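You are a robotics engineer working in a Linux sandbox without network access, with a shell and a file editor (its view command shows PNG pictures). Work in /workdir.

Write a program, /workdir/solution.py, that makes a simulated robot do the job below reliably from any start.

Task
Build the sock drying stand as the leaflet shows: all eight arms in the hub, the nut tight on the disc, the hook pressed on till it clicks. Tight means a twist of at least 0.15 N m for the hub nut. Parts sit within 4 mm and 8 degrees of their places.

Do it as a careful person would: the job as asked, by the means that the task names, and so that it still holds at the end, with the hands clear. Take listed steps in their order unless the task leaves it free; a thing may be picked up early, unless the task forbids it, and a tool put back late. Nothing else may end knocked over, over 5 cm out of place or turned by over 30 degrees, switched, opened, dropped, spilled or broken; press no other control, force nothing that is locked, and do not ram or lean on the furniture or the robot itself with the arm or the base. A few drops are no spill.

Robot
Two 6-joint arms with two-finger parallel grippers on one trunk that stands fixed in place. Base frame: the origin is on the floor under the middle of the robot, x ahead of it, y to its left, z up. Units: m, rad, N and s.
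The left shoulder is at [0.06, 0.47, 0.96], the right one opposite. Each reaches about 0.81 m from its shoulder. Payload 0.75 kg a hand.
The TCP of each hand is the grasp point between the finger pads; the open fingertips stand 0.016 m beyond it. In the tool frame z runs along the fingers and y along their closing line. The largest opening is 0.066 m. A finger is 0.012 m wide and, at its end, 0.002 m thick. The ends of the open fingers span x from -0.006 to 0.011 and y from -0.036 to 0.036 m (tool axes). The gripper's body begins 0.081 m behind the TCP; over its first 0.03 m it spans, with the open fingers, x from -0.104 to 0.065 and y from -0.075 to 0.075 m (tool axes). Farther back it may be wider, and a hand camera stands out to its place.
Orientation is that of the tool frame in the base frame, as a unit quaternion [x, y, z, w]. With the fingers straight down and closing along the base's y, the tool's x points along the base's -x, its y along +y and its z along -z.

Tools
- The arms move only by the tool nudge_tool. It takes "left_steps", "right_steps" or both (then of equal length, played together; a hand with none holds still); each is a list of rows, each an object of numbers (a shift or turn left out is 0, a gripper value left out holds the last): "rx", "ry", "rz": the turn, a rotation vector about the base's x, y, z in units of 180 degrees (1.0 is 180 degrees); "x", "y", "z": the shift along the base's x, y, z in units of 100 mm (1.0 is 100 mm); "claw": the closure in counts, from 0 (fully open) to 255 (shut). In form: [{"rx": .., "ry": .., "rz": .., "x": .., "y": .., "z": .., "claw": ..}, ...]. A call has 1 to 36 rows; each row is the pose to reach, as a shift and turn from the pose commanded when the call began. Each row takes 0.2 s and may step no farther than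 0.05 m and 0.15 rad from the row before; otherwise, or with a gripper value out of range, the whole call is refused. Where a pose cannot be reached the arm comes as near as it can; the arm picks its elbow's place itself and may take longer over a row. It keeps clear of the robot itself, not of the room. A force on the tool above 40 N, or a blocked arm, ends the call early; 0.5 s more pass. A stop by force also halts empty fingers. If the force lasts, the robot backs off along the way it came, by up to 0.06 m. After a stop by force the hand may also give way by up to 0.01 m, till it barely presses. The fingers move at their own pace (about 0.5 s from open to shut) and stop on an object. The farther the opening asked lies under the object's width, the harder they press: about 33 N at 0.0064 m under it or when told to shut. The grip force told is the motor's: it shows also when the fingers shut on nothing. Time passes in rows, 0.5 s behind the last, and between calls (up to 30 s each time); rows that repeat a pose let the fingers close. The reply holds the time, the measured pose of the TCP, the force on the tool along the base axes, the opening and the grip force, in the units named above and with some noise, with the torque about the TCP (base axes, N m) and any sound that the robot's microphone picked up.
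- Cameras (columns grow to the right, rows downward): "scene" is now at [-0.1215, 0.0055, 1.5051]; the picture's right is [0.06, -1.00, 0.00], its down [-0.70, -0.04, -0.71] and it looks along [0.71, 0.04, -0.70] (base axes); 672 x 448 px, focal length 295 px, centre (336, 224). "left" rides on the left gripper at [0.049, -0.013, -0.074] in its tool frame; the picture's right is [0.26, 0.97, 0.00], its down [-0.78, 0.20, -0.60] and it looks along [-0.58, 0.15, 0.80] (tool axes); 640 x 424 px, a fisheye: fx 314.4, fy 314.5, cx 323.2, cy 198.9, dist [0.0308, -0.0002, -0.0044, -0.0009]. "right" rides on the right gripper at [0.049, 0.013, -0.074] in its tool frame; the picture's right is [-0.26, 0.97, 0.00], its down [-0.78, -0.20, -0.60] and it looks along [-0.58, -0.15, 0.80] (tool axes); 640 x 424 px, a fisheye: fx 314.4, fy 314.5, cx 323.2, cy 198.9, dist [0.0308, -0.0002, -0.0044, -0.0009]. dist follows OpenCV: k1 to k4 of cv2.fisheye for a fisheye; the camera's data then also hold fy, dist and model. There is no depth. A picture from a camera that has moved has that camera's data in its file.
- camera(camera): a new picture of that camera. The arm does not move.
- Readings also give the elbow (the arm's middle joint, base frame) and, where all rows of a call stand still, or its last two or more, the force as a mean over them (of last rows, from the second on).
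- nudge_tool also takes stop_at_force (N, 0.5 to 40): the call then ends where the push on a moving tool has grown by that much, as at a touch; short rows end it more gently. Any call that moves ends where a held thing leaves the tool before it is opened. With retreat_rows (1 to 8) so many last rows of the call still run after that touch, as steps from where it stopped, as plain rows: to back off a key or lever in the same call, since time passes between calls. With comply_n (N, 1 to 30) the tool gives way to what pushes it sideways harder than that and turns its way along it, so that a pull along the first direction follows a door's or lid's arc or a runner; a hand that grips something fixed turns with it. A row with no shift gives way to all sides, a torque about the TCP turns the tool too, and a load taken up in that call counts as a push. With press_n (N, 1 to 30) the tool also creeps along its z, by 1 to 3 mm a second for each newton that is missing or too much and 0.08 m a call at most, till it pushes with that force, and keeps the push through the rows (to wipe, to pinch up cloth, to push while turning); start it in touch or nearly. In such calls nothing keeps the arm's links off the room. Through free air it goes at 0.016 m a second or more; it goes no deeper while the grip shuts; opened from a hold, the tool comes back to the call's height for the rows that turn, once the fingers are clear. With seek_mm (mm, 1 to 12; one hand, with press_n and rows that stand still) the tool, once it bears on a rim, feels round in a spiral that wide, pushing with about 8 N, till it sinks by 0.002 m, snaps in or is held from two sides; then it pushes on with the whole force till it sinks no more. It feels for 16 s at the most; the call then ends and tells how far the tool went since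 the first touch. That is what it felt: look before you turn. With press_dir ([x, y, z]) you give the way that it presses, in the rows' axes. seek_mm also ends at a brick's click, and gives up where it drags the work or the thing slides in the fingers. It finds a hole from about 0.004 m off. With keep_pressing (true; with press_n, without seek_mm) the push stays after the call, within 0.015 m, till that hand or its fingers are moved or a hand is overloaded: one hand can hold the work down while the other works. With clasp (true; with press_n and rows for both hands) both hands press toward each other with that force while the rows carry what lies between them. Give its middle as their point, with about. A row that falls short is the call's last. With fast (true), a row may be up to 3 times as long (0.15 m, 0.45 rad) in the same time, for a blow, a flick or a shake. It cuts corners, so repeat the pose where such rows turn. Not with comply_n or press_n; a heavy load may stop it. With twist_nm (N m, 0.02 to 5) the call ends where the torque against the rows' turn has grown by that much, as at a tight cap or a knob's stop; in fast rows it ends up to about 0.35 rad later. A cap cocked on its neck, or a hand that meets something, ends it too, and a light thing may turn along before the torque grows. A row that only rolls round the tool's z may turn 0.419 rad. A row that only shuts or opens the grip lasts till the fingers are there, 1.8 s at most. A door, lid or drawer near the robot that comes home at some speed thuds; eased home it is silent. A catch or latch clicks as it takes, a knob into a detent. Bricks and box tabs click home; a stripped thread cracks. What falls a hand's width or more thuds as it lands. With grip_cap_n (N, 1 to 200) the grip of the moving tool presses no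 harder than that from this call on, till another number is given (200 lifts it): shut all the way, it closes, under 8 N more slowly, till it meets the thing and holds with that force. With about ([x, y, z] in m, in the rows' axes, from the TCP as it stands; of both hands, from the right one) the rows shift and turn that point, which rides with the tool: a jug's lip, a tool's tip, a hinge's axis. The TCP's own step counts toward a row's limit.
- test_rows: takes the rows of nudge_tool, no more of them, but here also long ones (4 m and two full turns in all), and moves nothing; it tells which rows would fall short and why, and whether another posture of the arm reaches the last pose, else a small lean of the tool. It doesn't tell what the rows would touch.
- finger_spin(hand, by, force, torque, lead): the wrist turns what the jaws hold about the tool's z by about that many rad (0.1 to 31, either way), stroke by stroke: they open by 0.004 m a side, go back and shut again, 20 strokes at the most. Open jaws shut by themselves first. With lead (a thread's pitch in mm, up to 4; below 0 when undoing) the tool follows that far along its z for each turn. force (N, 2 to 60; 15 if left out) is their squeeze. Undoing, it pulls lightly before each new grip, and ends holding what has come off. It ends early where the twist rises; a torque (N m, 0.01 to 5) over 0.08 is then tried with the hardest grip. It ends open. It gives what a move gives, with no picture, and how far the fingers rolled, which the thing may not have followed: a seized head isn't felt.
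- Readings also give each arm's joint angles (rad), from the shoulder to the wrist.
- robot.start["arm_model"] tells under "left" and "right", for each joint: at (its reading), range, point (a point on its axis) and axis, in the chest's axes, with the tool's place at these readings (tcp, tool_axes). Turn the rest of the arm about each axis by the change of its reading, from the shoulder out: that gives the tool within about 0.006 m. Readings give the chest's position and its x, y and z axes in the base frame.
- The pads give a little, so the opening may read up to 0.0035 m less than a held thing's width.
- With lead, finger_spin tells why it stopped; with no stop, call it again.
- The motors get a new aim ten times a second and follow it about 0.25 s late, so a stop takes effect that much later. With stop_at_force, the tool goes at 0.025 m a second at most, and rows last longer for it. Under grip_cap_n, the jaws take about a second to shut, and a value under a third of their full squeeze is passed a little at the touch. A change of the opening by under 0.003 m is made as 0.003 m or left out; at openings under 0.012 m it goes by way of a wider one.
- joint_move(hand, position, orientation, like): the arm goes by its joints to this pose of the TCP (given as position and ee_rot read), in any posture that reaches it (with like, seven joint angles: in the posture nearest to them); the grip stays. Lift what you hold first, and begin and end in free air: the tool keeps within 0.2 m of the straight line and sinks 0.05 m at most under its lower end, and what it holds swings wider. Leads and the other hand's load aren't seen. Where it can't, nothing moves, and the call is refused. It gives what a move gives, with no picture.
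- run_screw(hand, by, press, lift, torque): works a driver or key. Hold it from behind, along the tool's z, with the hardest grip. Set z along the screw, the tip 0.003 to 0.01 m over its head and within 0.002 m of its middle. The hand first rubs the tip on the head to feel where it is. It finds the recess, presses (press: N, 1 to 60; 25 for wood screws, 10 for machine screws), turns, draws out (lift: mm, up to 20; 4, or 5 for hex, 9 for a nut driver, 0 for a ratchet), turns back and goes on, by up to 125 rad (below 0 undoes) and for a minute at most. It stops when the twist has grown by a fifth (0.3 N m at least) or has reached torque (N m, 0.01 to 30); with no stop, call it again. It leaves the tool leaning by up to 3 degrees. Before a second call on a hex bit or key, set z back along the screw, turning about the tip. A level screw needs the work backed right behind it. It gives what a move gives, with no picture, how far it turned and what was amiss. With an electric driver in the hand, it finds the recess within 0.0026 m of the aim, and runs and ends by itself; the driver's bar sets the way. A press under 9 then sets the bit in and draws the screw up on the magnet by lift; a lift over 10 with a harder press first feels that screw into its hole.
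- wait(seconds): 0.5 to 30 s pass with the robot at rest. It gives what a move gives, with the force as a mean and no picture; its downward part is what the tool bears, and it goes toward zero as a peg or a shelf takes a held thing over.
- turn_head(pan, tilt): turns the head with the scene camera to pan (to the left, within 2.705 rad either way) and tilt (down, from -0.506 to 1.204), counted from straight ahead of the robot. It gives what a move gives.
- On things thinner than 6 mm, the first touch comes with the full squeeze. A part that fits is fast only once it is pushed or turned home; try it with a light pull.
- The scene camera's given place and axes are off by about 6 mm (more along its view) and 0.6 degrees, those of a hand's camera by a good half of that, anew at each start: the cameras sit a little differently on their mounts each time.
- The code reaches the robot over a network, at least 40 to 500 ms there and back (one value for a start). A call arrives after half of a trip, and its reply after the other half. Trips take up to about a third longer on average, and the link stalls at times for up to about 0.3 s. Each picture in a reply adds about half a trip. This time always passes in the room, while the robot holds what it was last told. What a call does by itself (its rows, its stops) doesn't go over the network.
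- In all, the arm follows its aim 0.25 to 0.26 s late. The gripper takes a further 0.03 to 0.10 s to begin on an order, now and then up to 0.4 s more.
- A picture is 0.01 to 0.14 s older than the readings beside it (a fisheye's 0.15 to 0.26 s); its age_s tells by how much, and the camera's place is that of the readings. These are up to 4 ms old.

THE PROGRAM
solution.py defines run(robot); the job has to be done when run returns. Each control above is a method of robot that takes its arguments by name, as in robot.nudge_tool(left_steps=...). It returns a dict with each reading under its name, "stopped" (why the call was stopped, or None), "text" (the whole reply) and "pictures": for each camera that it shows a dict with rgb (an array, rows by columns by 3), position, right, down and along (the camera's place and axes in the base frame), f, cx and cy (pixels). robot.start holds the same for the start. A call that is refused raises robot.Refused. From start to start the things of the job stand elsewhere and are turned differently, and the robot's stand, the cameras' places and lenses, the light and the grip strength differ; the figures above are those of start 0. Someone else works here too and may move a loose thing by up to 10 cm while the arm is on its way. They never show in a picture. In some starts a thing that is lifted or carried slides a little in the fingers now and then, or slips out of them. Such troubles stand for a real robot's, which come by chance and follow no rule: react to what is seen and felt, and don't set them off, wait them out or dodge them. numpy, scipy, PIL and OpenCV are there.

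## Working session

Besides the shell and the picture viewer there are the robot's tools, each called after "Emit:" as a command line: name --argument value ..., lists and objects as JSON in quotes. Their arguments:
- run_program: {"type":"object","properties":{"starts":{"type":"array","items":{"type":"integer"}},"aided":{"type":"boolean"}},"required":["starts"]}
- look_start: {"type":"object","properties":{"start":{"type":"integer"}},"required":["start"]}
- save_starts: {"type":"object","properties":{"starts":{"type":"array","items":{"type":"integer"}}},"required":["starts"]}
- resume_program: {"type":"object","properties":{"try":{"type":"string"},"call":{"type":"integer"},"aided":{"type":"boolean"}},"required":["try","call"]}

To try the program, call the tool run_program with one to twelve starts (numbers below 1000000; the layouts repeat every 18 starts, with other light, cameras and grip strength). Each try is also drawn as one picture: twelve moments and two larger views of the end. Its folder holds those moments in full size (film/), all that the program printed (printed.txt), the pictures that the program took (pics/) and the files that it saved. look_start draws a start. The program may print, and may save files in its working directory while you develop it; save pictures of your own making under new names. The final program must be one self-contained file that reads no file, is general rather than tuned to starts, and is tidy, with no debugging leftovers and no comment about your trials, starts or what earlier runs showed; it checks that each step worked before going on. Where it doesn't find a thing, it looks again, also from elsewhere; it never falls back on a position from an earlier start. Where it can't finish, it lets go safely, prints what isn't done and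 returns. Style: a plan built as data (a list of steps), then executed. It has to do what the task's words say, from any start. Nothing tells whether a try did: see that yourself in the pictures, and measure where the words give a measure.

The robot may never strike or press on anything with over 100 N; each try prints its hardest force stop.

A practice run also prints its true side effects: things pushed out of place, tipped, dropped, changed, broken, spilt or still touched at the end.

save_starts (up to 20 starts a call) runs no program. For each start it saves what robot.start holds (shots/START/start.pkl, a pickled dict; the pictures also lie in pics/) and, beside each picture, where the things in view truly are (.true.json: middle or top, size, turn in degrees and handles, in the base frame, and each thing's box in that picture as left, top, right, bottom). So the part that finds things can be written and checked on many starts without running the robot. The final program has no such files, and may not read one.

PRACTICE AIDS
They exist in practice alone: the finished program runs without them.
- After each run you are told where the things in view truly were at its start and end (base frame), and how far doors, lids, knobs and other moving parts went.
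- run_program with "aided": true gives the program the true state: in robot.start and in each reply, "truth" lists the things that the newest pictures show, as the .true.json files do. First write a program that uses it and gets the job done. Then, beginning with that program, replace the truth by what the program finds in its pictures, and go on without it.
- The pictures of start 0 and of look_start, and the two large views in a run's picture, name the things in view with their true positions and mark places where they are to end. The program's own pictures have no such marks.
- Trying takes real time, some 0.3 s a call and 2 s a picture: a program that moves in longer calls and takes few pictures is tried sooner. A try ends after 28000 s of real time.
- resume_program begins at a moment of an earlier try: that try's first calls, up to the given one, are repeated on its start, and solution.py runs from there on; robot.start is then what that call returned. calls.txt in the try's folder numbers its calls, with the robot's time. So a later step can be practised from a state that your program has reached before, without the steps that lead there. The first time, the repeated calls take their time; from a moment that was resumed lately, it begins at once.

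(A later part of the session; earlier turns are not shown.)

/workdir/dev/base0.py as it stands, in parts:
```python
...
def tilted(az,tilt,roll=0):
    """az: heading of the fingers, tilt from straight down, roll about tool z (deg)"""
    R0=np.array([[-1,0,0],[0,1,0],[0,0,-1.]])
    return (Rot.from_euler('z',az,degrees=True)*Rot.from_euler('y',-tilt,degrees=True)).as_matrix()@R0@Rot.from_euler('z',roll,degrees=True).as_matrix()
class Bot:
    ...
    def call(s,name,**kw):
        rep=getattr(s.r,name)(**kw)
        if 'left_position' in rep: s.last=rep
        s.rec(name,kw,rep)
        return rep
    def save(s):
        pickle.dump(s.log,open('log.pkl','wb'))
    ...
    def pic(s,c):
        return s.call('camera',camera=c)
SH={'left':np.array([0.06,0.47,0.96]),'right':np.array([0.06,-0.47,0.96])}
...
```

View /tmp/m.png

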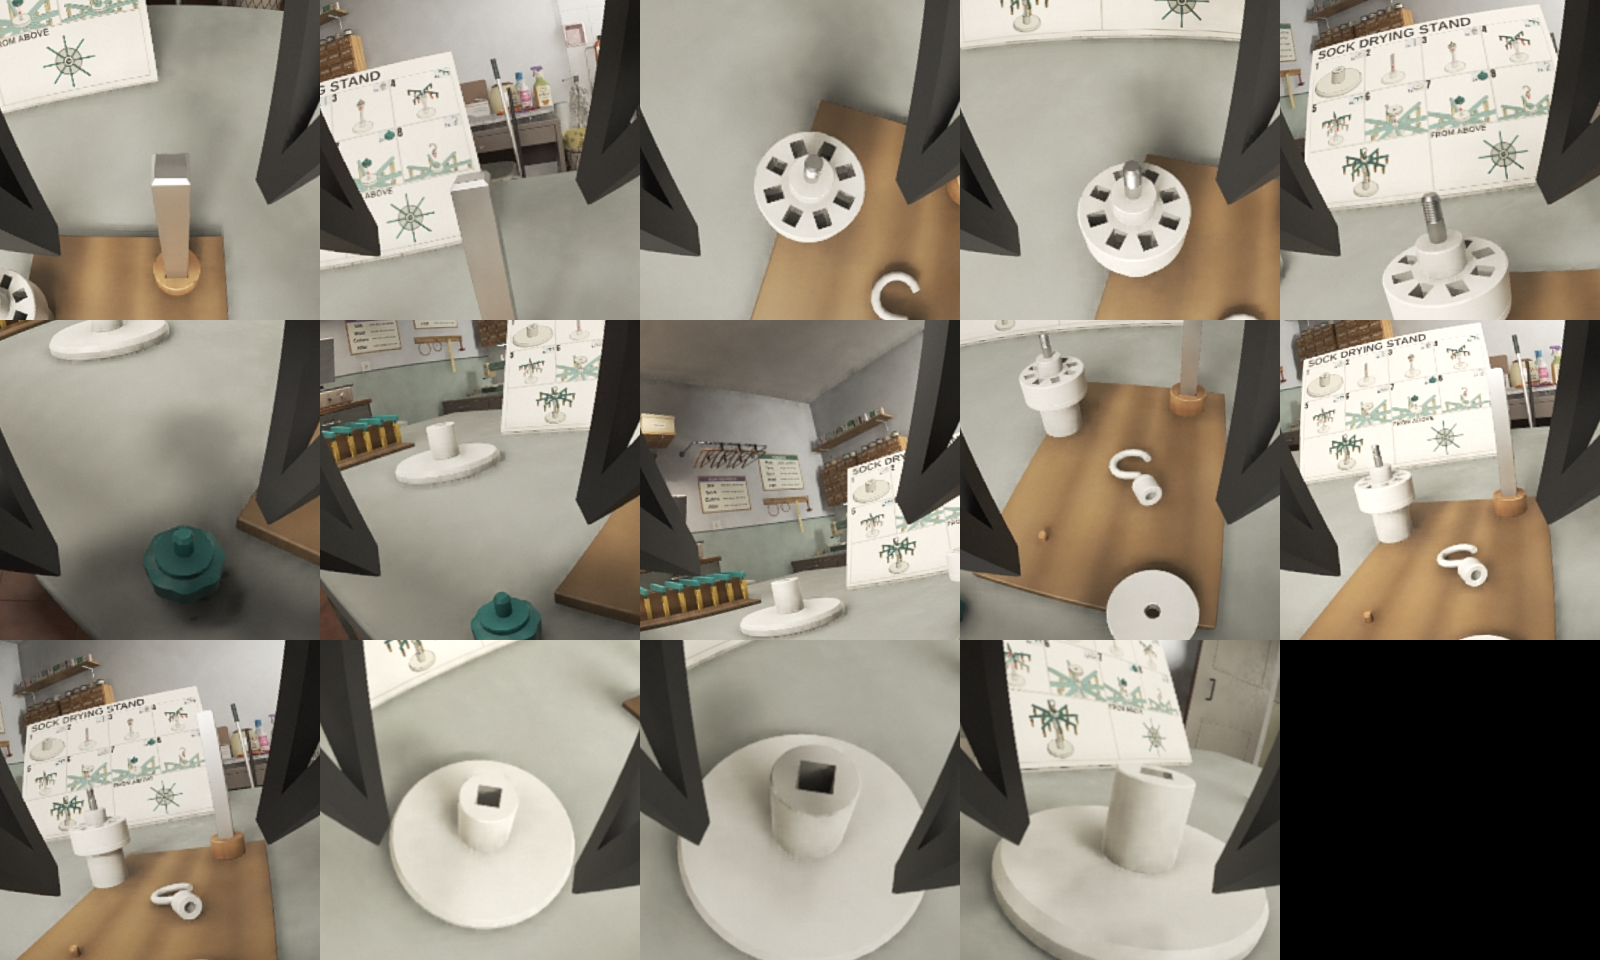

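```bash
cd /workdir && python3 -c "
from PIL import Image
import glob
fs=sorted(glob.glob('runs/004_start11/pics/*_right.png'))[1:]
print([f[-13:-10] for f in fs])
M=Image.new('RGB',(1600,1200))
for i,f in enumerate(fs[:12]):
    M.paste(Image.open(f).crop((173,50,473,350)).rotate(180).resize((400,400),Image.LANCZOS),(400*(i%4),400*(i//4)))
M.save('/tmp/m.png')"
```

```text
['011', '015', '021', '026', '033', '040', '045', '050', '055', '062', '069', '074']
```

View /tmp/m.png

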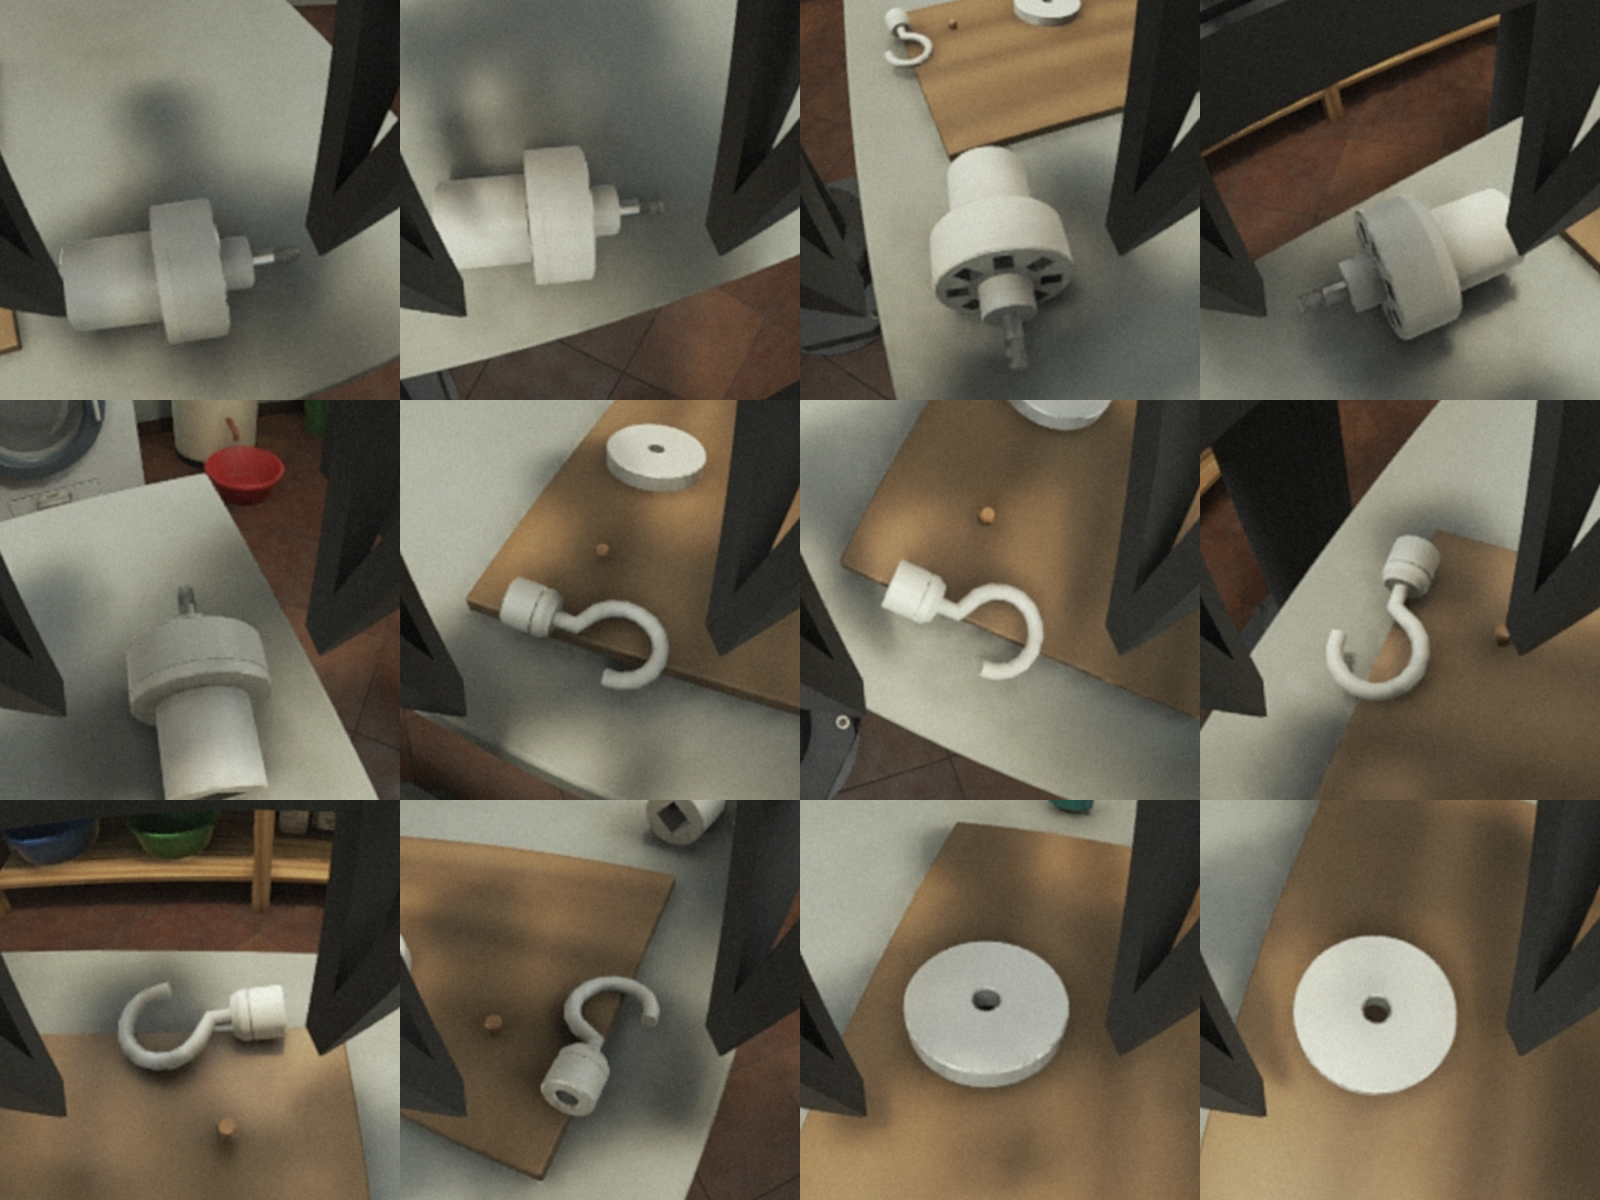

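```bash
cd /workdir && cat > dev/kin0.py <<'EOF'
SIGN={'left':np.array([-1,1,1,-1,1,-1.]),'right':np.ones(6)}
def rz(a): c,s=np.cos(a),np.sin(a); return np.array([[c,-s,0],[s,c,0],[0,0,1.]])
def ry(a): c,s=np.cos(a),np.sin(a); return np.array([[c,0,s],[0,1,0],[-s,0,c]])
LINK=np.array([[0,0,0],[0.0595,0,0.3],[0,0,0.2],[0,0,0.1],[0,0,0.1047],[0,0,0.0951]])
def fk(h,q,full=False):
    p=SH[h].copy(); R=np.eye(3); P=[];A=[]
    for j in range(6):
        z=j in (0,3,5)
        P.append(p); A.append(R[:,2 if z else 1])
        R=R@(rz if z else ry)(q[j]); p=p+R@LINK[j]
    if full:
        P=np.array(P);A=np.array(A)
        return p,R,np.vstack([np.cross(A,p-P).T,A.T])
    return p,R
def ik(h,p,R,ref=None):
    w=p-R[:,2]*0.1998-SH[h]
    q1=np.arctan2(w[1],w[0]); r=np.hypot(w[0],w[1]); d=np.linalg.norm(w)
    a=np.hypot(0.0595,0.3); b=0.3; o=np.arctan2(0.0595,0.3)
    c=(d*d-a*a-b*b)/(2*a*b)
    if abs(c)>1: return None
    e=np.arccos(c); q3=e+o
    q2=np.arctan2(r,w[2])-np.arctan2(b*np.sin(e),a+b*np.cos(e))-o
    M=(rz(q1)@ry(q2+q3)).T@R
    q=np.array([q1,q2,q3,np.arctan2(M[1,2],M[0,2]),np.arccos(np.clip(M[2,2],-1,1)),np.arctan2(M[2,1],-M[2,0])])
    if ref is not None and ref[4]<0:
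        q[3:]=[(q[3])%(2*np.pi)-np.pi,-q[4],q[5]%(2*np.pi)-np.pi]
    return q
def qread(r,h): return np.delete(r[h+'_joint angles'],2)*SIGN[h]
EOF
cat > /tmp/a.py <<'EOF'
exec(open('dev/base0.py').read()); exec(open('dev/kin0.py').read())
np.set_printoptions(precision=1,linewidth=220)
L=pickle.load(open('runs/004_start11/log.pkl','rb'))
h='right'; prev=None
for n,kw,r,c in L[:45]:
    if n!='nudge_tool': continue
    q=qread(r,h); p,R,J=fk(h,q,True)
    pr=np.array(r[h+'_position']); Rr=Rot.from_quat(r[h+'_ee_rot']).as_matrix()
    qc=ik(h,*c[h],q); 
    tau=J.T@np.r_[r[h+'_ft_force'],r[h+'_wrist_torque']]
    f=lambda v,k='%5.1f':' '.join(k%x for x in v)
    if prev is not None: print(f((pr-p)*1e3,'%4.1f'),'|dq',f((q-prev)*1e3,'%5.0f'),'|e',f((qc-q)*1e3,'%4.0f'),'|tau',f(tau,'%5.2f'))
    prev=q
EOF
python3 /tmp/a.py
```

```text
 0.1 -0.1 -0.0 |dq     0     0   -35     0    42     0 |e    1    6  -17   -1    7    1 |tau  0.01  1.72  2.51  0.00  1.31  0.00
 0.2  0.2  0.2 |dq -1091  -933  1107    19  -200 -1080 |e    4   -3   20  -19  -21    2 |tau  0.14  0.05 -1.63  0.24 -1.16  0.10
 0.3 -0.2  0.3 |dq    -5    29   164     2  -201   -14 |e    9   18   23  -21  -38   16 |tau  0.22 -0.56 -1.04  0.32 -0.15  0.12
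 0.4 -0.2  0.8 |dq     0     2     2     0    -2     0 |e    9   15   19  -21  -32   16 |tau  0.18 -0.39 -0.59  0.18  0.00  0.05
-0.4 -0.2 -0.2 |dq    93   -40    31     2     7   155 |e   20   16   18  -23  -30   31 |tau -0.13 -0.21 -1.92 -0.18 -1.21 -0.11
-0.2 -0.0  0.1 |dq     7   277   253     3  -537     6 |e   13   38    9  -26  -37   25 |tau  0.03 -0.71 -0.93  0.10 -0.08  0.06
 0.5 -0.0  0.5 |dq     0  -111   -50    -2   186    -2 |e   13   18   -1  -24  -32   27 |tau  0.00  1.01  1.62  0.01  0.28 -0.01
 0.3  0.2 -0.2 |dq    -6   481  -442     2   552     2 |e    5   33  -11  -14  -16    7 |tau  0.16  0.23  1.75 -0.06  0.83 -0.08
 0.6  0.3 -0.1 |dq    -3    72    14     0   -93     0 |e    8   32   -3  -14  -17    5 |tau -0.02 -0.61 -0.73  0.09  0.09  0.10
 0.0  0.2  0.1 |dq     0   -54   -14     0    95     0 |e    8   15  -11  -14  -18    7 |tau  0.17  0.80  0.37  0.19 -0.55  0.07
-0.1 -0.2  0.2 |dq  -136  -396   330   -16  -521 -1709 |e   -2   -5   35  -10  -68    4 |tau  0.37 -0.32 -2.24  0.31 -1.15  0.05
-0.0 -0.3 -0.1 |dq    -4    97    61     4  -167    -9 |e    2   20   30  -14  -79   13 |tau  0.23 -0.69 -0.76  0.27 -0.02  0.10
 0.7  0.2  0.2 |dq    -1   -73   -28    -2   126     0 |e    3    0   18  -12  -73   13 |tau  0.05  1.14  1.47 -0.01  0.16 -0.03
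 0.2  0.3 -0.2 |dq    83    84  -103   -35     0 -1192 |e   -9   15   11   23  -61  -33 |tau -0.16  0.46  2.01 -0.01  1.06  0.07
-0.3  0.2  0.1 |dq     0    75    19     2  -109    -7 |e   -9   23   28   21  -72  -26 |tau -0.11 -0.58 -0.48  0.02  0.04  0.06
 0.4 -0.1  0.1 |dq   -24     3    25    54   -40  2809 |e   15   20    3  -33  -32   44 |tau  0.18  0.18 -1.47  0.06 -1.05 -0.03
 0.2 -0.0  0.4 |dq    -2   -83   -23     4   117     3 |e   17   20  -10  -37  -29   41 |tau -0.14  1.24  1.41 -0.14  0.15 -0.05
 0.3  0.1 -0.0 |dq   199   -60    49   -61   -12  1806 |e  -10   26    3   24  -25  -21 |tau -0.31  0.03 -1.73 -0.25 -1.20 -0.05
-0.3  0.0 -0.1 |dq     2    72    45    -4  -129     4 |e  -12   42   -4   28  -22  -25 |tau -0.12 -0.90 -1.06 -0.04 -0.13 -0.02
 0.3  0.5  0.2 |dq   -23  -241  -227    47   499 -1604 |e   11    9    1  -19  -26    8 |tau  0.00  1.04  1.19  0.15 -0.08  0.12
 0.1  0.2  0.2 |dq     0     0    -3     0     3    -5 |e   11    9    4  -19  -29   13 |tau  0.03  0.95  1.11  0.18 -0.03  0.14
 0.1  0.3  0.3 |dq     0     0    -2     0     4     0 |e   11    8    3  -19  -29   13 |tau  0.05  1.08  1.23  0.15 -0.07  0.12
-0.1 -0.1  0.2 |dq   623    51   -45     5   -16   -95 |e   20   13   -2  -24  -18   17 |tau -0.18  0.50  2.28 -0.13  1.14  0.08
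 0.0  0.1 -0.1 |dq     0   384   251    18  -651   -29 |e   20   40   -4  -42  -27   46 |tau -0.24 -0.79 -0.64 -0.03 -0.01  0.07
 0.2  0.3  0.1 |dq     0  -117   -17    -5   161     2 |e   20   25  -15  -37  -29   44 |tau -0.16  1.11  1.00 -0.12  0.08 -0.04
 0.1  0.2  0.1 |dq     5   356  -447    -9   591    15 |e    6   35  -20  -18   -9   16 |tau  0.11  0.08  1.86 -0.07  1.14 -0.08
 0.3  0.5  0.4 |dq     0    75    -4     0   -71     0 |e    6   32   -7  -18  -20   15 |tau  0.26 -0.26  0.79  0.05  0.73 -0.09
-0.1  0.3  0.0 |dq     0   -47    -3     0    73     0 |e    6    7  -13  -18  -11   16 |tau  0.28  1.01  0.62  0.05 -0.29 -0.10
-0.4 -0.1  0.1 |dq  -115  -292   319   -18  -525 -1679 |e    1   -6   35  -10  -72    9 |tau  0.19  0.02 -2.08  0.17 -1.27  0.09
-0.1  0.1  0.2 |dq    -3   103    39     4  -159    -8 |e    4   13   22  -14  -61   17 |tau  0.30 -0.91 -0.92  0.14 -0.16  0.03
 0.3  0.3  0.5 |dq    -2   -68    -9     0   106     0 |e    6  -12   13  -14  -57   17 |tau  0.31  1.21  0.85  0.27 -0.06  0.10
-0.1  0.1  0.1 |dq    63    51  -117   -40    48 -1117 |e   -8   14   12   26  -64  -39 |tau -0.40  0.47  2.08 -0.08  1.03  0.08
-0.2  0.0 -0.1 |dq     0    80    12     3  -105    -7 |e   -8   17   17   23  -59  -32 |tau -0.15 -1.26 -1.29 -0.01 -0.29  0.05
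```

```bash
cd /workdir && cat >> dev/kin0.py <<'EOF'
def jmove(b,h,p,R,ref=None):
    q=ik(h,np.array(p),R,ref)
    rep=b.call('joint_move',hand=h,position=[float(x) for x in p],orientation=Rot.from_matrix(R).as_quat().tolist(),like=np.insert(q*SIGN[h],2,0).tolist())
    b.cmd[h]=(np.array(p,float),R); b.log[-1][3][h]=b.cmd[h]
    return rep
def qmove(b,h,q,hold=0,claw=None,**kw):
    p0,R0=b.cmd[h]; q0=ik(h,p0,R0,q)
    n=max(1,int(np.ceil(np.abs(q-q0).sum()/0.14/1.5)))
    while True:
        P=[fk(h,q0+(q-q0)*i/n) for i in range(n+1)]
        if all(np.linalg.norm(a[0]-c[0])<0.04 and Rot.from_matrix(a[1]@c[1].T).magnitude()<0.14 for a,c in zip(P,P[1:])): break
        n+=1
    P=P[1:]+[P[-1]]*hold
    for k in range(0,len(P),36):
        p0,R0=b.cmd[h]
        rows=[dict(zip(('x','y','z','rx','ry','rz'),map(float,np.r_[(p-p0)*10,Rot.from_matrix(R@R0.T).as_rotvec()/np.pi]))) for p,R in P[k:k+36]]
        if claw is not None: rows[0]['claw']=claw
        b.cmd[h]=P[k:k+36][-1]
        rep=b.call('nudge_tool',**{h+'_steps':rows},**kw)
        ex=[l for l in rep['text'].split('\n') if not l.startswith(('left_','right_','chest','head','clock')) and 'allow' not in l]
        if ex: print(len(b.log)-1,str(ex)[:250])
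    return rep
def go(b,h,p,R,**kw):
    q=ik(h,np.array(p,float),R)
    if q is None or q[4]<0.2 or q[4]>2.15 or q[1]>1.2 or abs(q[5])>3 or abs(q[3])>3 or q[2]>3.05: return None
    return qmove(b,h,q,**kw)
EOF
cat > dev/e3.py <<'EOF'
def run(robot):
    b=Bot(robot)
    try:
        jmove(b,'left',[0.3,0.5,1.05],tilted(0,0))
        jmove(b,'right',[0.42,-0.17,1.0],tilted(30,0))
        b.pic('scene')
        h='right'
        q0=ik(h,*b.cmd[h]); st=np.array([2,2,3,6,6,6])*1e-3
        for k in list(range(0,13))+list(range(11,-13,-1))+list(range(-11,5)):
            qmove(b,h,q0+k*st*[1,1,-1,1,1,1]); b.pic(h)
        for k in range(3):
            b.call('wait',seconds=2.0); b.pic(h)
        rng=np.random.default_rng(1)
        for h in ('right','left'):
            n=0
            while n<45:
                s=1 if h=='left' else -1
                p=np.array([rng.uniform(0.27,0.55),s*rng.uniform(-0.05,0.45),rng.uniform(0.96 if h=='right' else 0.88,1.08)])
                az=np.degrees(np.arctan2(0.07-p[1],0.7-p[0]))
                R=Rot.from_rotvec(np.r_[rng.normal(0,0.25,2),0]).as_matrix()@tilted(az+rng.uniform(-30,30),12)
                if np.linalg.norm(p[:2]-SH[h][:2])<0.25 or go(b,h,p,R,hold=1) is None: continue
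                b.pic(h); n+=1
            go(b,h,[0.3,0.55*s,1.05],tilted(0,0))
        for pan,tilt in ((0,0.8),(0.4,0.7),(-0.4,0.7),(0,0.4)):
            b.call('turn_head',pan=pan,tilt=tilt); b.pic('scene')
    finally:
        b.save()
EOF
cat dev/base0.py dev/kin0.py dev/e3.py > solution.py
```

```text
(no output)
```

Emit:
run_program --starts '[17]' --aided true

```text
start 17: the program ran to its end; ended at 476 s after 305 calls; force stops 0; side effects: none; picture: runs/005_start17/film.png
truly, at the start (base frame, m): sock stand foot middle [0.448, 0.078, 0.777], turned -37.0 degrees; square pole middle [0.506, -0.307, 0.83], turned -86.0 degrees; sock stand hub middle [0.448, -0.194, 0.803], turned -51.0 degrees; peg arm middle [0.282, 0.406, 0.791], turned -94.0 degrees; peg arm middle [0.318, 0.403, 0.791], turned -94.0 degrees; peg arm middle [0.354, 0.401, 0.791], turned -94.0 degrees; peg arm middle [0.389, 0.398, 0.791], turned -94.0 degrees; peg arm middle [0.425, 0.395, 0.791], turned -94.0 degrees; peg arm middle [0.461, 0.393, 0.791], turned -94.0 degrees; peg arm middle [0.497, 0.39, 0.791], turned -94.0 degrees; peg arm middle [0.533, 0.388, 0.791], turned -94.0 degrees; locking disc middle [0.293, -0.324, 0.76], turned 159.0 degrees; hub nut middle [0.249, -0.19, 0.761], turned -161.0 degrees; sock stand hook middle [0.398, -0.282, 0.761], turned 127.0 degrees; arm board middle [0.407, 0.392, 0.778], turned -94.0 degrees; hub board middle [0.413, -0.269, 0.761], turned -86.0 degrees
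truly, at the end (base frame, m): sock stand foot middle [0.448, 0.078, 0.777], turned -37.0 degrees; square pole middle [0.506, -0.307, 0.83], turned -86.0 degrees; sock stand hub middle [0.448, -0.194, 0.803], turned -51.0 degrees; peg arm middle [0.282, 0.406, 0.791], turned -94.0 degrees; peg arm middle [0.318, 0.403, 0.791], turned -94.0 degrees; peg arm middle [0.354, 0.401, 0.791], turned -94.0 degrees; peg arm middle [0.389, 0.398, 0.791], turned -94.0 degrees; peg arm middle [0.425, 0.395, 0.791], turned -94.0 degrees; peg arm middle [0.461, 0.393, 0.791], turned -94.0 degrees; peg arm middle [0.497, 0.39, 0.791], turned -94.0 degrees; peg arm middle [0.533, 0.388, 0.791], turned -94.0 degrees; locking disc middle [0.293, -0.324, 0.76], turned 159.0 degrees; hub nut middle [0.249, -0.19, 0.761], turned -161.0 degrees; sock stand hook middle [0.398, -0.282, 0.761], turned 127.0 degrees; arm board middle [0.407, 0.392, 0.778], turned -94.0 degrees; hub board middle [0.413, -0.269, 0.761], turned -86.0 degrees
```

```bash
cd /workdir && cat > dev/cam0.py <<'EOF'
def rays(pic,uv):
    uv=np.asarray(uv,float)
    x=(uv[...,0]-pic['cx'])/pic['f']; y=(uv[...,1]-pic['cy'])/pic.get('fy',pic['f'])
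    if 'dist' not in pic:
        d=np.stack([x,y,np.ones_like(x)],-1); return d/np.linalg.norm(d,axis=-1,keepdims=True)
    r=np.hypot(x,y)+1e-12; t=r.copy(); k=pic['dist']
    for _ in range(8):
        t2=t*t; t=r/(1+t2*(k[0]+t2*(k[1]+t2*(k[2]+t2*k[3]))))
    s=np.sin(t)/r
    return np.stack([x*s,y*s,np.cos(t)],-1)
def proj(pic,X):
    if 'dist' not in pic:
        s=1/X[...,2]
    else:
        r=np.hypot(X[...,0],X[...,1])+1e-12; t=np.arctan2(r,X[...,2]); t2=t*t; k=pic['dist']
        s=t*(1+t2*(k[0]+t2*(k[1]+t2*(k[2]+t2*k[3]))))/r
    return np.stack([pic['cx']+pic['f']*X[...,0]*s,pic['cy']+pic.get('fy',pic['f'])*X[...,1]*s],-1)
def campose(pic):
    return np.array(pic['position']),Rot.from_matrix(np.column_stack([pic['right'],pic['down'],pic['along']])).as_matrix()
EOF
cat > /tmp/a.py <<'EOF'
for f in ('base0','kin0','cam0'): exec(open(f'dev/{f}.py').read())
L=pickle.load(open('runs/005_start17/log.pkl','rb'))
h='right'; q0=None; g0=None
f=lambda v,k='%5.1f':' '.join(k%x for x in v)
for i in range(4,4+2*56,2):
    n,kw,r,c=L[i]; pic=L[i+1][2]['pictures'][h]
    q=qread(r,h); qc=ik(h,*c[h],q); p,R,J=fk(h,q,True)
    g=cv2.cvtColor(pic['rgb'],cv2.COLOR_RGB2GRAY); cp,cR=campose(pic)
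    if q0 is None:
        q0=qc; g0=g; m=cv2.erode((cv2.GaussianBlur(g,(0,0),4)>75).astype(np.uint8),np.ones((21,21))); P0=cv2.goodFeaturesToTrack(g,300,0.02,6,mask=m); cR0=cR;cp0=cp
        d0=rays(pic,P0[:,0]); dw=d0@cR0.T; X=cp0+dw*np.minimum(0.5,np.abs((0.76-cp0[2])/np.minimum(dw[:,2],-1e-3)))[:,None]; Pk=P0.copy()
    Pk,st,_=cv2.calcOpticalFlowPyrLK(g0,g,P0,Pk.copy(),flags=cv2.OPTFLOW_USE_INITIAL_FLOW,maxLevel=1)
    d=rays(pic,Pk[:,0])@cR.T; e=X-cp; e/=np.linalg.norm(e,axis=1,keepdims=True); ok=st[:,0]>0
    for it in range(5):
        E,_=Rot.align_vectors(e[ok],d[ok]); res=np.linalg.norm(E.apply(d)-e,axis=1); ok=res<2*np.median(res)+1e-9
    print('cmd',f((qc-q0)*1e3,'%3.0f'),'|q',f((q-q0)*1e3,'%3.0f'),'|tau',f(J[:3,:3].T@r[h+'_ft_force'],'%4.1f'),f(J[3:,3:].T@r[h+'_wrist_torque'],'%5.2f'),'|E',f(E.as_rotvec()@rz(q[0])*1e3,'%4.1f'))
EOF
python3 /tmp/a.py
```

```text
cmd   0   0   0   0   0   0 |q   3  29   4  -3  -2   5 |tau  0.3 -0.3 -3.0 -0.08  0.11  0.07 |E  0.0  0.0 -0.0
cmd   2   2  -3   6   6   6 |q   3  29   4   3   4   5 |tau  0.2  0.3 -2.2 -0.04 -0.05  0.03 |E  0.6 -0.2 -0.1
cmd   4   4  -6  12  12  12 |q   3  29   4  10  11   5 |tau  0.1  0.7 -0.3 -0.08 -0.10 -0.12 |E  1.6 -0.6  0.2
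cmd   6   6  -9  18  18  18 |q   3  29   4  16  18  11 |tau -0.2  1.4  1.1 -0.08 -0.12 -0.10 |E  2.4 -1.2 -0.5
cmd   8   8 -12  24  24  24 |q   3  29   0  21  26  16 |tau  0.1  0.4  1.0 -0.07  0.00 -0.09 |E  1.5 -1.3  0.6
cmd  10  10 -15  30  30  30 |q   3  29   0  28  30  23 |tau -0.2  0.8  1.1 -0.08 -0.10 -0.09 |E  3.5 -2.6 -0.1
cmd  12  12 -18  36  36  36 |q   5  29   0  33  35  26 |tau -0.0  1.1  1.9 -0.07 -0.10 -0.04 |E  2.3 -2.2  0.5
cmd  14  14 -21  42  42  42 |q   7  31  -2  40  39  38 |tau -0.4  1.6  2.5 -0.07 -0.09 -0.10 |E  3.0 -0.8  0.6
cmd  16  16 -24  48  48  48 |q   8  29  -3  45  42  42 |tau  0.2  1.2  1.9 -0.06 -0.08 -0.09 |E  7.8 -5.4 -0.8
cmd  18  18 -27  54  54  54 |q  14  29  -7  51  49  45 |tau -0.5  0.2  0.5 -0.09  0.06 -0.07 |E  4.2 -2.7  1.3
cmd  20  20 -30  60  60  60 |q  14  31 -16  56  65  54 |tau -0.1  1.0  2.9 -0.03 -0.13 -0.09 |E  7.1 -3.3  0.5
cmd  22  22 -33  66  66  66 |q  15  31 -16  66  67  59 |tau  0.2  1.0  2.8 -0.02 -0.10 -0.05 |E  9.2 -5.5 -0.4
cmd  24  24 -36  72  72  72 |q  17  31 -16  66  68  63 |tau -0.4 -0.0  1.0 -0.05  0.03 -0.05 |E  9.1 -4.3  0.1
cmd  22  22 -33  66  66  66 |q  17  31 -19  66  70  63 |tau -0.0  1.1  3.0 -0.05 -0.07 -0.04 |E  8.9 -4.2  0.4
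cmd  20  20 -30  60  60  60 |q  17  31 -19  63  70  63 |tau -0.2  0.6  2.0  0.02  0.14 -0.05 |E  7.4 -3.5  0.4
cmd  18  18 -27  54  54  54 |q  17  31 -19  52  61  61 |tau -0.3  0.3  1.1  0.05  0.12  0.11 |E  8.1 -1.3  0.3
cmd  16  16 -24  48  48  48 |q  17  31 -17  47  56  58 |tau  0.0 -0.2  0.0  0.06  0.07  0.10 |E  5.3 -2.8  1.3
cmd  14  14 -21  42  42  42 |q  17  31 -17  44  49  51 |tau  0.4 -0.3 -0.6  0.05  0.12  0.09 |E  7.1 -3.4  0.3
cmd  12  12 -18  36  36  36 |q  17  31 -17  40  40  40 |tau  0.6 -1.0 -2.2  0.08  0.08  0.12 |E  5.7 -2.4  0.9
cmd  10  10 -15  30  30  30 |q  14  31 -12  37  33  35 |tau  0.3 -0.5 -2.4  0.09  0.10  0.12 |E  4.5 -2.9  0.7
cmd   8   8 -12  24  24  24 |q  14  31 -12  28  28  26 |tau  0.5 -0.9 -2.1  0.03  0.11  0.11 |E  5.2 -0.9  0.8
cmd   6   6  -9  18  18  18 |q  12  31  -9  21  21  23 |tau  0.5 -0.6 -2.2  0.06  0.11  0.09 |E  5.6 -2.4 -0.2
cmd   4   4  -6  12  12  12 |q   8  31  -9  16  18  16 |tau  0.3 -0.5 -1.6  0.05  0.08  0.07 |E  4.2 -2.0 -0.5
cmd   2   2  -3   6   6   6 |q   8  31  -3   5  11  14 |tau  0.8 -0.4 -3.0  0.05  0.12  0.03 |E  3.9 -1.9  0.1
cmd   0   0   0   0   0   0 |q   7  31  -2   2   9   2 |tau  0.0  0.2 -0.8  0.01 -0.12  0.11 |E  1.1 -1.0  0.4
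cmd  -2  -2   3  -6  -6  -6 |q   3  31   2  -7  -0  -0 |tau  0.2 -0.2 -2.9 -0.03  0.09  0.11 |E -0.8  0.6 -0.2
cmd  -4  -4   6 -12 -12 -12 |q   1  22  14  -9 -16  -3 |tau  0.1 -0.4 -3.0  0.07  0.09  0.11 |E -0.3 -0.3  0.2
cmd  -6  -6   9 -18 -18 -18 |q   1  22  16 -17 -19 -12 |tau  0.6 -0.7 -3.3  0.05  0.10  0.13 |E -1.9  0.8  0.9
cmd  -8  -8  12 -24 -24 -24 |q  -2  22  16 -24 -21 -16 |tau  0.7 -0.7 -2.8  0.04  0.12  0.11 |E -0.8  0.8 -0.5
cmd -10 -10  15 -30 -30 -30 |q  -4  18  21 -26 -33 -28 |tau  0.4 -0.3 -3.1  0.04  0.12  0.10 |E -3.8  2.4  0.6
cmd -12 -12  18 -36 -36 -36 |q  -6  18  23 -33 -36 -30 |tau  0.6 -0.6 -3.3  0.05  0.09  0.10 |E -1.9 -1.0 -0.4
cmd -14 -14  21 -42 -42 -42 |q  -6  13  28 -42 -42 -37 |tau  0.5 -0.2 -3.0  0.05  0.11  0.10 |E -2.3  0.2 -0.9
cmd -16 -16  24 -48 -48 -48 |q  -9  13  28 -49 -45 -40 |tau  0.6 -0.3 -2.5  0.06  0.14  0.13 |E -2.2  0.2 -1.2
cmd -18 -18  27 -54 -54 -54 |q -11  11  28 -56 -49 -51 |tau  0.5 -0.4 -3.3  0.04  0.13  0.13 |E -10.7  3.5  2.8
cmd -20 -20  30 -60 -60 -60 |q -18  10  33 -56 -59 -58 |tau  0.8 -0.3 -2.9  0.04  0.14  0.07 |E -14.6  3.4  3.1
cmd -22 -22  33 -66 -66 -66 |q -18   4  42 -61 -66 -58 |tau  0.9 -0.0 -2.6  0.05  0.07  0.09 |E -14.8  4.0  3.5
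cmd -24 -24  36 -72 -72 -72 |q -18   4  42 -68 -68 -66 |tau  0.4 -0.2 -2.2  0.06  0.08  0.16 |E -16.1  4.5  3.7
cmd -22 -22  33 -66 -66 -66 |q -18   4  46 -68 -71 -66 |tau -0.1 -0.6 -3.2 -0.06  0.10 -0.08 |E -4.6  0.8 -2.8
cmd -20 -20  30 -60 -60 -60 |q -18   4  46 -59 -66 -65 |tau  0.3  0.3 -1.0 -0.09 -0.09 -0.09 |E -4.4 -0.6 -2.2
cmd -18 -18  27 -54 -54 -54 |q -18   4  46 -52 -56 -65 |tau -0.1  1.6  1.1 -0.09 -0.08 -0.10 |E -5.0  0.6 -1.8
cmd -16 -16  24 -48 -48 -48 |q -18   4  46 -51 -52 -51 |tau -0.7  1.2  1.0 -0.10 -0.09 -0.11 |E -3.7  0.1 -2.6
cmd -14 -14  21 -42 -42 -42 |q -18   4  35 -45 -42 -47 |tau -0.0  1.1  2.6 -0.06 -0.08 -0.10 |E -3.7 -0.5 -1.7
cmd -12 -12  18 -36 -36 -36 |q -18   4  33 -38 -38 -40 |tau -0.3  1.6  2.8 -0.07 -0.08 -0.11 |E -4.1 -0.5 -1.5
cmd -10 -10  15 -30 -30 -30 |q -16   4  32 -31 -33 -37 |tau -0.2  1.5  2.9 -0.01 -0.11 -0.11 |E -2.4 -1.1 -0.6
cmd  -8  -8  12 -24 -24 -24 |q -13   4  30 -28 -24 -31 |tau -0.1  0.8  2.3 -0.07 -0.03 -0.14 |E -13.9  2.2  3.1
cmd  -6  -6   9 -18 -18 -18 |q -11   4  23 -24 -19 -19 |tau -0.3  1.2  3.2 -0.10 -0.12 -0.08 |E -2.5 -0.6  0.9
cmd  -4  -4   6 -12 -12 -12 |q  -9   6  18 -19  -7 -19 |tau -0.5  1.6  3.6 -0.03 -0.12 -0.13 |E -2.2 -1.2  0.5
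cmd  -2  -2   3  -6  -6  -6 |q  -9   6  18  -7  -7 -17 |tau -0.2  0.7  2.1 -0.05 -0.05 -0.08 |E -4.6  0.2  2.5
cmd   0   0   0   0   0   0 |q  -6   8  16  -2  -2  -5 |tau -0.3  0.7  2.5 -0.06 -0.10 -0.13 |E -4.2 -0.2  2.3
cmd   2   2  -3   6   6   6 |q  -4  13   9   3   9  -2 |tau -0.2  1.0  3.1 -0.06 -0.09 -0.11 |E -0.5 -1.3  1.1
cmd   4   4  -6  12  12  12 |q  -2  13   9   9  14  11 |tau -0.5  1.3  3.3 -0.04 -0.06 -0.08 |E -0.5 -2.6  1.2
cmd   6   6  -9  18  18  18 |q   0  17   2  14  25  12 |tau -0.4  1.0  3.1 -0.03 -0.09 -0.11 |E -0.6 -2.1  0.7
cmd   8   8 -12  24  24  24 |q   5  17   2  16  25  17 |tau -0.3  0.7  2.1 -0.03 -0.04 -0.08 |E  0.1 -1.8  0.7
cmd   8   8 -12  24  24  24 |q   5  17   2  16  25  17 |tau -0.5  0.6  2.1 -0.10 -0.01 -0.09 |E  0.5 -1.6  1.9
cmd   8   8 -12  24  24  24 |q   5  17   2  16  25  17 |tau -0.4  0.7  2.2 -0.09 -0.03 -0.11 |E  0.8 -1.8  1.7
cmd   8   8 -12  24  24  24 |q   5  17   2  16  25  17 |tau -0.2  1.2  2.5 -0.04 -0.00 -0.12 |E  0.5 -1.7  1.9
```

```bash
cd /workdir && cat > dev/sfm.py <<'EOF'
import sys
for f in ('base0','kin0','cam0'): exec(open(f'dev/{f}.py').read())
import scipy.sparse as sp, scipy.sparse.linalg as spl
run=sys.argv[1]; skip=int(sys.argv[2])
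L=pickle.load(open(f'runs/{run}/log.pkl','rb'))
V=[]; last=None
for i,(n,kw,r,c) in enumerate(L):
    if 'left_position' in r: last=r
    if n=='camera':
        h=kw['camera']; V.append(dict(i=i,h=h,pic=r['pictures'][h],q=None if h=='scene' else qread(last,h)))
masks={}
for h in ('left','right'):
    G=np.array([cv2.cvtColor(v['pic']['rgb'],cv2.COLOR_RGB2GRAY) for v in V if v['h']==h and v['i']>skip])
    masks[h]=cv2.erode((np.percentile(G,85,axis=0)>95).astype(np.uint8),np.ones((13,13)))
masks['scene']=np.ones((448,672),np.uint8)
sift=cv2.SIFT_create(900,contrastThreshold=0.02,enable_precise_upscale=True)
for v in V:
    k,d=sift.detectAndCompute(cv2.cvtColor(v['pic']['rgb'],cv2.COLOR_RGB2GRAY),masks[v['h']])
    v['uv']=np.array([p.pt for p in k]); v['d']=np.sqrt(d/d.sum(1,keepdims=True)); v['ray']=rays(v['pic'],v['uv']+0.5); v['p'],v['R']=campose(v['pic'])
off=np.cumsum([0]+[len(v['uv']) for v in V]); par=np.arange(off[-1]); E=[]
for a in range(len(V)):
    for c in range(a):
        A,B=V[a],V[c]
        if B['i']<skip and B['h']!='scene' and (c%8) and a-c>2: continue
        S=A['d']@B['d'].T; j=S.argmax(1); s1=S.max(1); back=S.argmax(0); S[np.arange(len(j)),j]=0
        ok=np.where(((1-s1)<0.55*(1-S.max(1)))&(back[j]==np.arange(len(j))))[0]
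        if len(ok)<15: continue
        x=A['ray'][ok]; y=B['ray'][j[ok]]
        F,m=cv2.findEssentialMat(x[:,:2]/x[:,2:],y[:,:2]/y[:,2:],np.eye(3),cv2.RANSAC,0.99,0.003,200)
        if m is None or m.sum()<12: continue
        m=m[:,0]>0; E.append(np.c_[off[a]+ok[m],off[c]+j[ok][m]])
E=np.vstack(E); from scipy.sparse.csgraph import connected_components
n,lab=connected_components(sp.coo_matrix((np.ones(len(E)),(E[:,0],E[:,1])),shape=(off[-1],)*2),directed=False)
cam=np.repeat(np.arange(len(V)),np.diff(off)); ray=np.vstack([v['ray'] for v in V])
cnt=np.bincount(lab); u=np.bincount(np.unique(np.c_[lab,cam],axis=0)[:,0]); big=np.bincount(lab,[V[c]['i']>skip for c in cam])
ok=(big[lab]>=3)&(u[lab]>=0.9*cnt[lab]); cam=cam[ok]; ray=ray[ok]; pt=np.unique(lab[ok],return_inverse=True)[1]
P0=np.array([v['p'] for v in V]); R0=np.array([v['R'] for v in V]); P=P0.copy(); R=R0.copy()
N=pt.max()+1; print(len(V),'views',N,'points',len(pt),'obs')
def hat(v):
    M=np.zeros(v.shape+(3,)); M[...,0,1]=-v[...,2];M[...,0,2]=v[...,1];M[...,1,0]=v[...,2];M[...,1,2]=-v[...,0];M[...,2,0]=-v[...,1];M[...,2,1]=v[...,0]; return M
def init():
    d=np.einsum('nij,nj->ni',R[cam],ray); M=np.eye(3)*1.002-d[:,:,None]*d[:,None]
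    A=np.zeros((N,3,3)); bb=np.zeros((N,3)); np.add.at(A,pt,M); np.add.at(bb,pt,np.einsum('nij,nj->ni',M,P[cam]+d*1.0)); return np.linalg.solve(A,bb[...,None])[...,0]
X=init(); nv=len(V)
for it,sc in enumerate([0.05]*6+[0.02]*6+[0.006]*8+[0.002]*20):
    if it in (6,12): X=init()
    d=np.einsum('nij,nj->ni',R[cam],ray); e=X[pt]-P[cam]; l=np.linalg.norm(e,axis=1); e/=l[:,None]
    r=e-d; rn=np.linalg.norm(r,axis=1); w=1/np.sqrt(1+(rn/sc)**2)/sc*(l>0.05)
    JX=(np.eye(3)-e[:,:,None]*e[:,None])/l[:,None,None]; Jc=np.concatenate([-JX,hat(d)],2)
    rows=np.arange(len(pt)*3).reshape(-1,3,1)
    A=sp.csr_matrix(((Jc*w[:,None,None]).ravel(),(np.broadcast_to(rows,Jc.shape).ravel(),np.broadcast_to(cam[:,None,None]*6+np.arange(6),Jc.shape).ravel())),shape=(len(pt)*3,nv*6))
    JXw=JX*w[:,None,None]
    B=sp.csr_matrix((JXw.ravel(),(np.broadcast_to(rows,JX.shape).ravel(),np.broadcast_to(pt[:,None,None]*3+np.arange(3),JX.shape).ravel())),shape=(len(pt)*3,N*3))
    C=np.zeros((N,3,3)); np.add.at(C,pt,np.einsum('nki,nkj->nij',JXw,JXw)); Ci=sp.bsr_matrix((np.linalg.inv(C+np.eye(3)*10),np.arange(N),np.arange(N+1))).tocsr()
    rw=(r*w[:,None]).ravel(); W=(A.T@B); wp=np.tile([1/0.01]*3+[1/0.1]*3,nv)**2
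    rp=np.c_[P-P0,Rot.from_matrix(R@R0.transpose(0,2,1)).as_rotvec()].ravel()
    S=(A.T@A-W@Ci@W.T).toarray()+np.diag(wp); gb=B.T@rw
    dc=-np.linalg.solve(S,A.T@rw+wp*rp-W@(Ci@gb)); dx=-Ci@(gb+W.T@dc)
    dc=dc.reshape(-1,6); P+=dc[:,:3]; R=Rot.from_rotvec(dc[:,3:]).as_matrix()@R; X+=dx.reshape(-1,3)
print('median px',np.median(rn)*314)
good=np.bincount(cam,rn<0.004)
for k,v in enumerate(V): v.update(P=P[k],Rt=R[k],n=good[k]); v.pop('d')
pickle.dump(V,open(f'runs/{run}/sfm.pkl','wb'))
EOF
time python3 dev/sfm.py 005_start17 116; cat > /tmp/a.py <<'EOF'
for f in ('base0','kin0','cam0'): exec(open(f'dev/{f}.py').read())
V=pickle.load(open('runs/005_start17/sfm.pkl','rb'))
f=lambda v,k='%5.1f':' '.join(k%x for x in v)
for v in V[:57:4]+V[57:-4:4]+V[-4:]:
    E=Rot.from_matrix(v['Rt']@v['R'].T).as_rotvec(); Z=rz(v['q'][0]) if v['q'] is not None else np.eye(3)
    print(v['h'][0],int(v['n']),'q',f(v['q'] if v['q'] is not None else [],'%5.2f'),'dp',f((v['P']-v['p'])@Z*1e3),'deg',f(np.degrees(E@Z),'%5.2f'))
EOF
python3 /tmp/a.py
```

```text
151 views 2270 points 30144 obs
median px 0.22078964600797776
s 106 q  dp   1.8   0.2 -12.8 deg -1.11 -0.26 -0.05
r 108 q  0.70  0.42  1.24  0.02  1.54  0.18 dp  -1.5  -0.8  -0.9 deg  1.48 -0.88  1.19
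r 229 q  0.70  0.42  1.23  0.04  1.56  0.21 dp  -1.4  -0.8  -1.0 deg  1.51 -0.85  1.19
r 152 q  0.71  0.42  1.22  0.07  1.59  0.23 dp  -1.3  -0.6  -1.1 deg  1.56 -1.01  1.18
r 210 q  0.71  0.42  1.21  0.05  1.58  0.23 dp  -1.7  -0.7  -0.8 deg  1.63 -0.81  1.18
r 175 q  0.71  0.42  1.22  0.04  1.55  0.21 dp  -1.4  -0.7  -1.0 deg  1.47 -0.92  1.23
r 212 q  0.70  0.42  1.23  0.01  1.53  0.18 dp  -1.6  -0.8  -0.6 deg  1.53 -0.86  1.25
r 186 q  0.70  0.41  1.25 -0.02  1.50  0.16 dp  -1.1  -0.9  -0.5 deg  1.44 -0.75  1.24
r 232 q  0.69  0.40  1.26 -0.04  1.48  0.13 dp  -1.2  -0.9  -0.5 deg  1.36 -0.74  1.25
r 202 q  0.68  0.39  1.27 -0.06  1.45  0.11 dp  -1.3  -1.1  -0.4 deg  1.32 -0.70  1.28
r 215 q  0.68  0.39  1.28 -0.05  1.46  0.11 dp  -1.4  -1.1  -0.7 deg  1.29 -0.77  1.25
r 208 q  0.68  0.39  1.26 -0.03  1.49  0.13 dp  -1.4  -1.1  -1.7 deg  1.36 -0.92  1.32
r 222 q  0.69  0.40  1.25 -0.01  1.51  0.15 dp  -1.3  -0.6  -0.8 deg  1.41 -0.82  1.25
r 204 q  0.69  0.41  1.23  0.01  1.54  0.18 dp  -1.4  -1.0  -0.8 deg  1.44 -0.89  1.21
r 221 q  0.70  0.41  1.23  0.02  1.54  0.19 dp  -1.3  -0.6  -0.7 deg  1.45 -0.85  1.23
r 67 q  0.21  0.13  1.73 -0.13  1.45 -0.73 dp  -2.7  -0.7  -0.1 deg  1.32 -1.14  0.94
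r 108 q  0.27  0.60  0.84  0.12  1.77 -1.36 dp  -4.9   1.3   1.5 deg  1.24 -1.89  1.46
r 217 q  1.09  0.47  0.96 -0.07  1.41  0.98 dp  -1.2  -1.2   0.7 deg  1.25 -0.36  1.74
r 155 q  0.85 -0.04  1.84 -0.21  1.48  0.23 dp  -1.9   1.3  -1.6 deg  1.77 -0.21  1.09
r 166 q  0.23  0.37  1.16  0.11  1.44 -1.44 dp  -4.3   1.4   3.0 deg  0.73 -1.97  1.21
r 124 q  0.59 -0.14  1.98 -0.34  1.44 -0.46 dp  -3.3   2.1  -1.8 deg  1.51 -0.23  1.15
r 27 q  0.19  0.22  1.78  0.09  1.80 -1.03 dp  -8.4   0.7  -4.4 deg  2.56 -2.27  0.07
r 41 q  0.41  0.14  1.70  0.00  1.70 -0.48 dp  -4.2   1.5  -1.8 deg  2.18 -1.08  0.73
r 120 q  0.21  0.39  1.38 -0.19  1.46 -0.54 dp  -1.6  -2.9   0.9 deg  1.16 -0.86  1.23
r 218 q  0.23  0.43  1.24  0.15  1.35 -0.81 dp  -1.6  -0.5   3.0 deg  0.77 -1.78  0.85
r 233 q  1.31  0.69  0.55 -0.44  1.84  1.19 dp  -3.4  -1.2  -1.3 deg  1.82  0.47  2.45
r 227 q  1.30  0.79  0.70 -0.51  1.81  1.28 dp  -5.3  -2.5  -2.3 deg  2.45  0.65  1.90
l 169 q -0.92  0.63  1.19  0.30  1.41 -0.96 dp  -0.7   3.9   6.8 deg -4.15  1.10  1.56
l 94 q -1.10  0.75  0.74  0.20  1.67 -1.78 dp  -3.9   5.8   7.6 deg -3.87  0.81  0.27
l 238 q -1.09  0.79  1.10  0.75  0.94 -2.10 dp  -3.1   9.8   2.8 deg -2.80  0.82  2.59
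l 138 q -0.85  1.10  0.31  0.33  1.66 -1.12 dp  -2.4   4.6  10.8 deg -4.36  0.80  0.35
l 156 q -0.22  0.18  1.40 -0.16  1.60  1.02 dp  -0.3   1.5  -2.2 deg -4.80  1.86 -0.11
l 79 q -0.59 -0.12  2.32  0.14  0.80 -0.34 dp   0.2   0.6  -0.8 deg -3.82  1.39  2.27
l 194 q -0.41  0.36  1.52 -0.52  1.30  0.03 dp   1.3   3.7   6.0 deg -4.95  0.78  0.31
l 307 q -1.05  0.34  1.76  0.61  0.61 -1.08 dp  -2.4   8.1   2.1 deg -2.77  0.71  2.95
l 141 q -0.35 -0.51  2.22  0.16  0.80  0.13 dp  -2.4   0.2  -5.1 deg -4.45  1.63  0.94
l 264 q -1.35  0.85  0.68  0.68  1.92 -0.79 dp  -4.0   4.6   5.8 deg -4.03  0.63  1.59
l 150 q -0.28  0.09  1.50 -0.09  1.59  0.75 dp  -1.0   1.4  -1.0 deg -4.84  1.83  0.16
s 170 q  dp   2.9  -0.1 -13.4 deg -1.08 -0.30 -0.07
s 189 q  dp   4.4   2.1 -12.5 deg -0.97 -0.38 -0.08
s 190 q  dp   1.8  -2.7 -11.5 deg -1.05 -0.18 -0.09
s 214 q  dp   6.6   0.1  -9.7 deg -1.03 -0.28 -0.14
real	0m37.942s
user	1m0.097s
sys	0m0.966s
```

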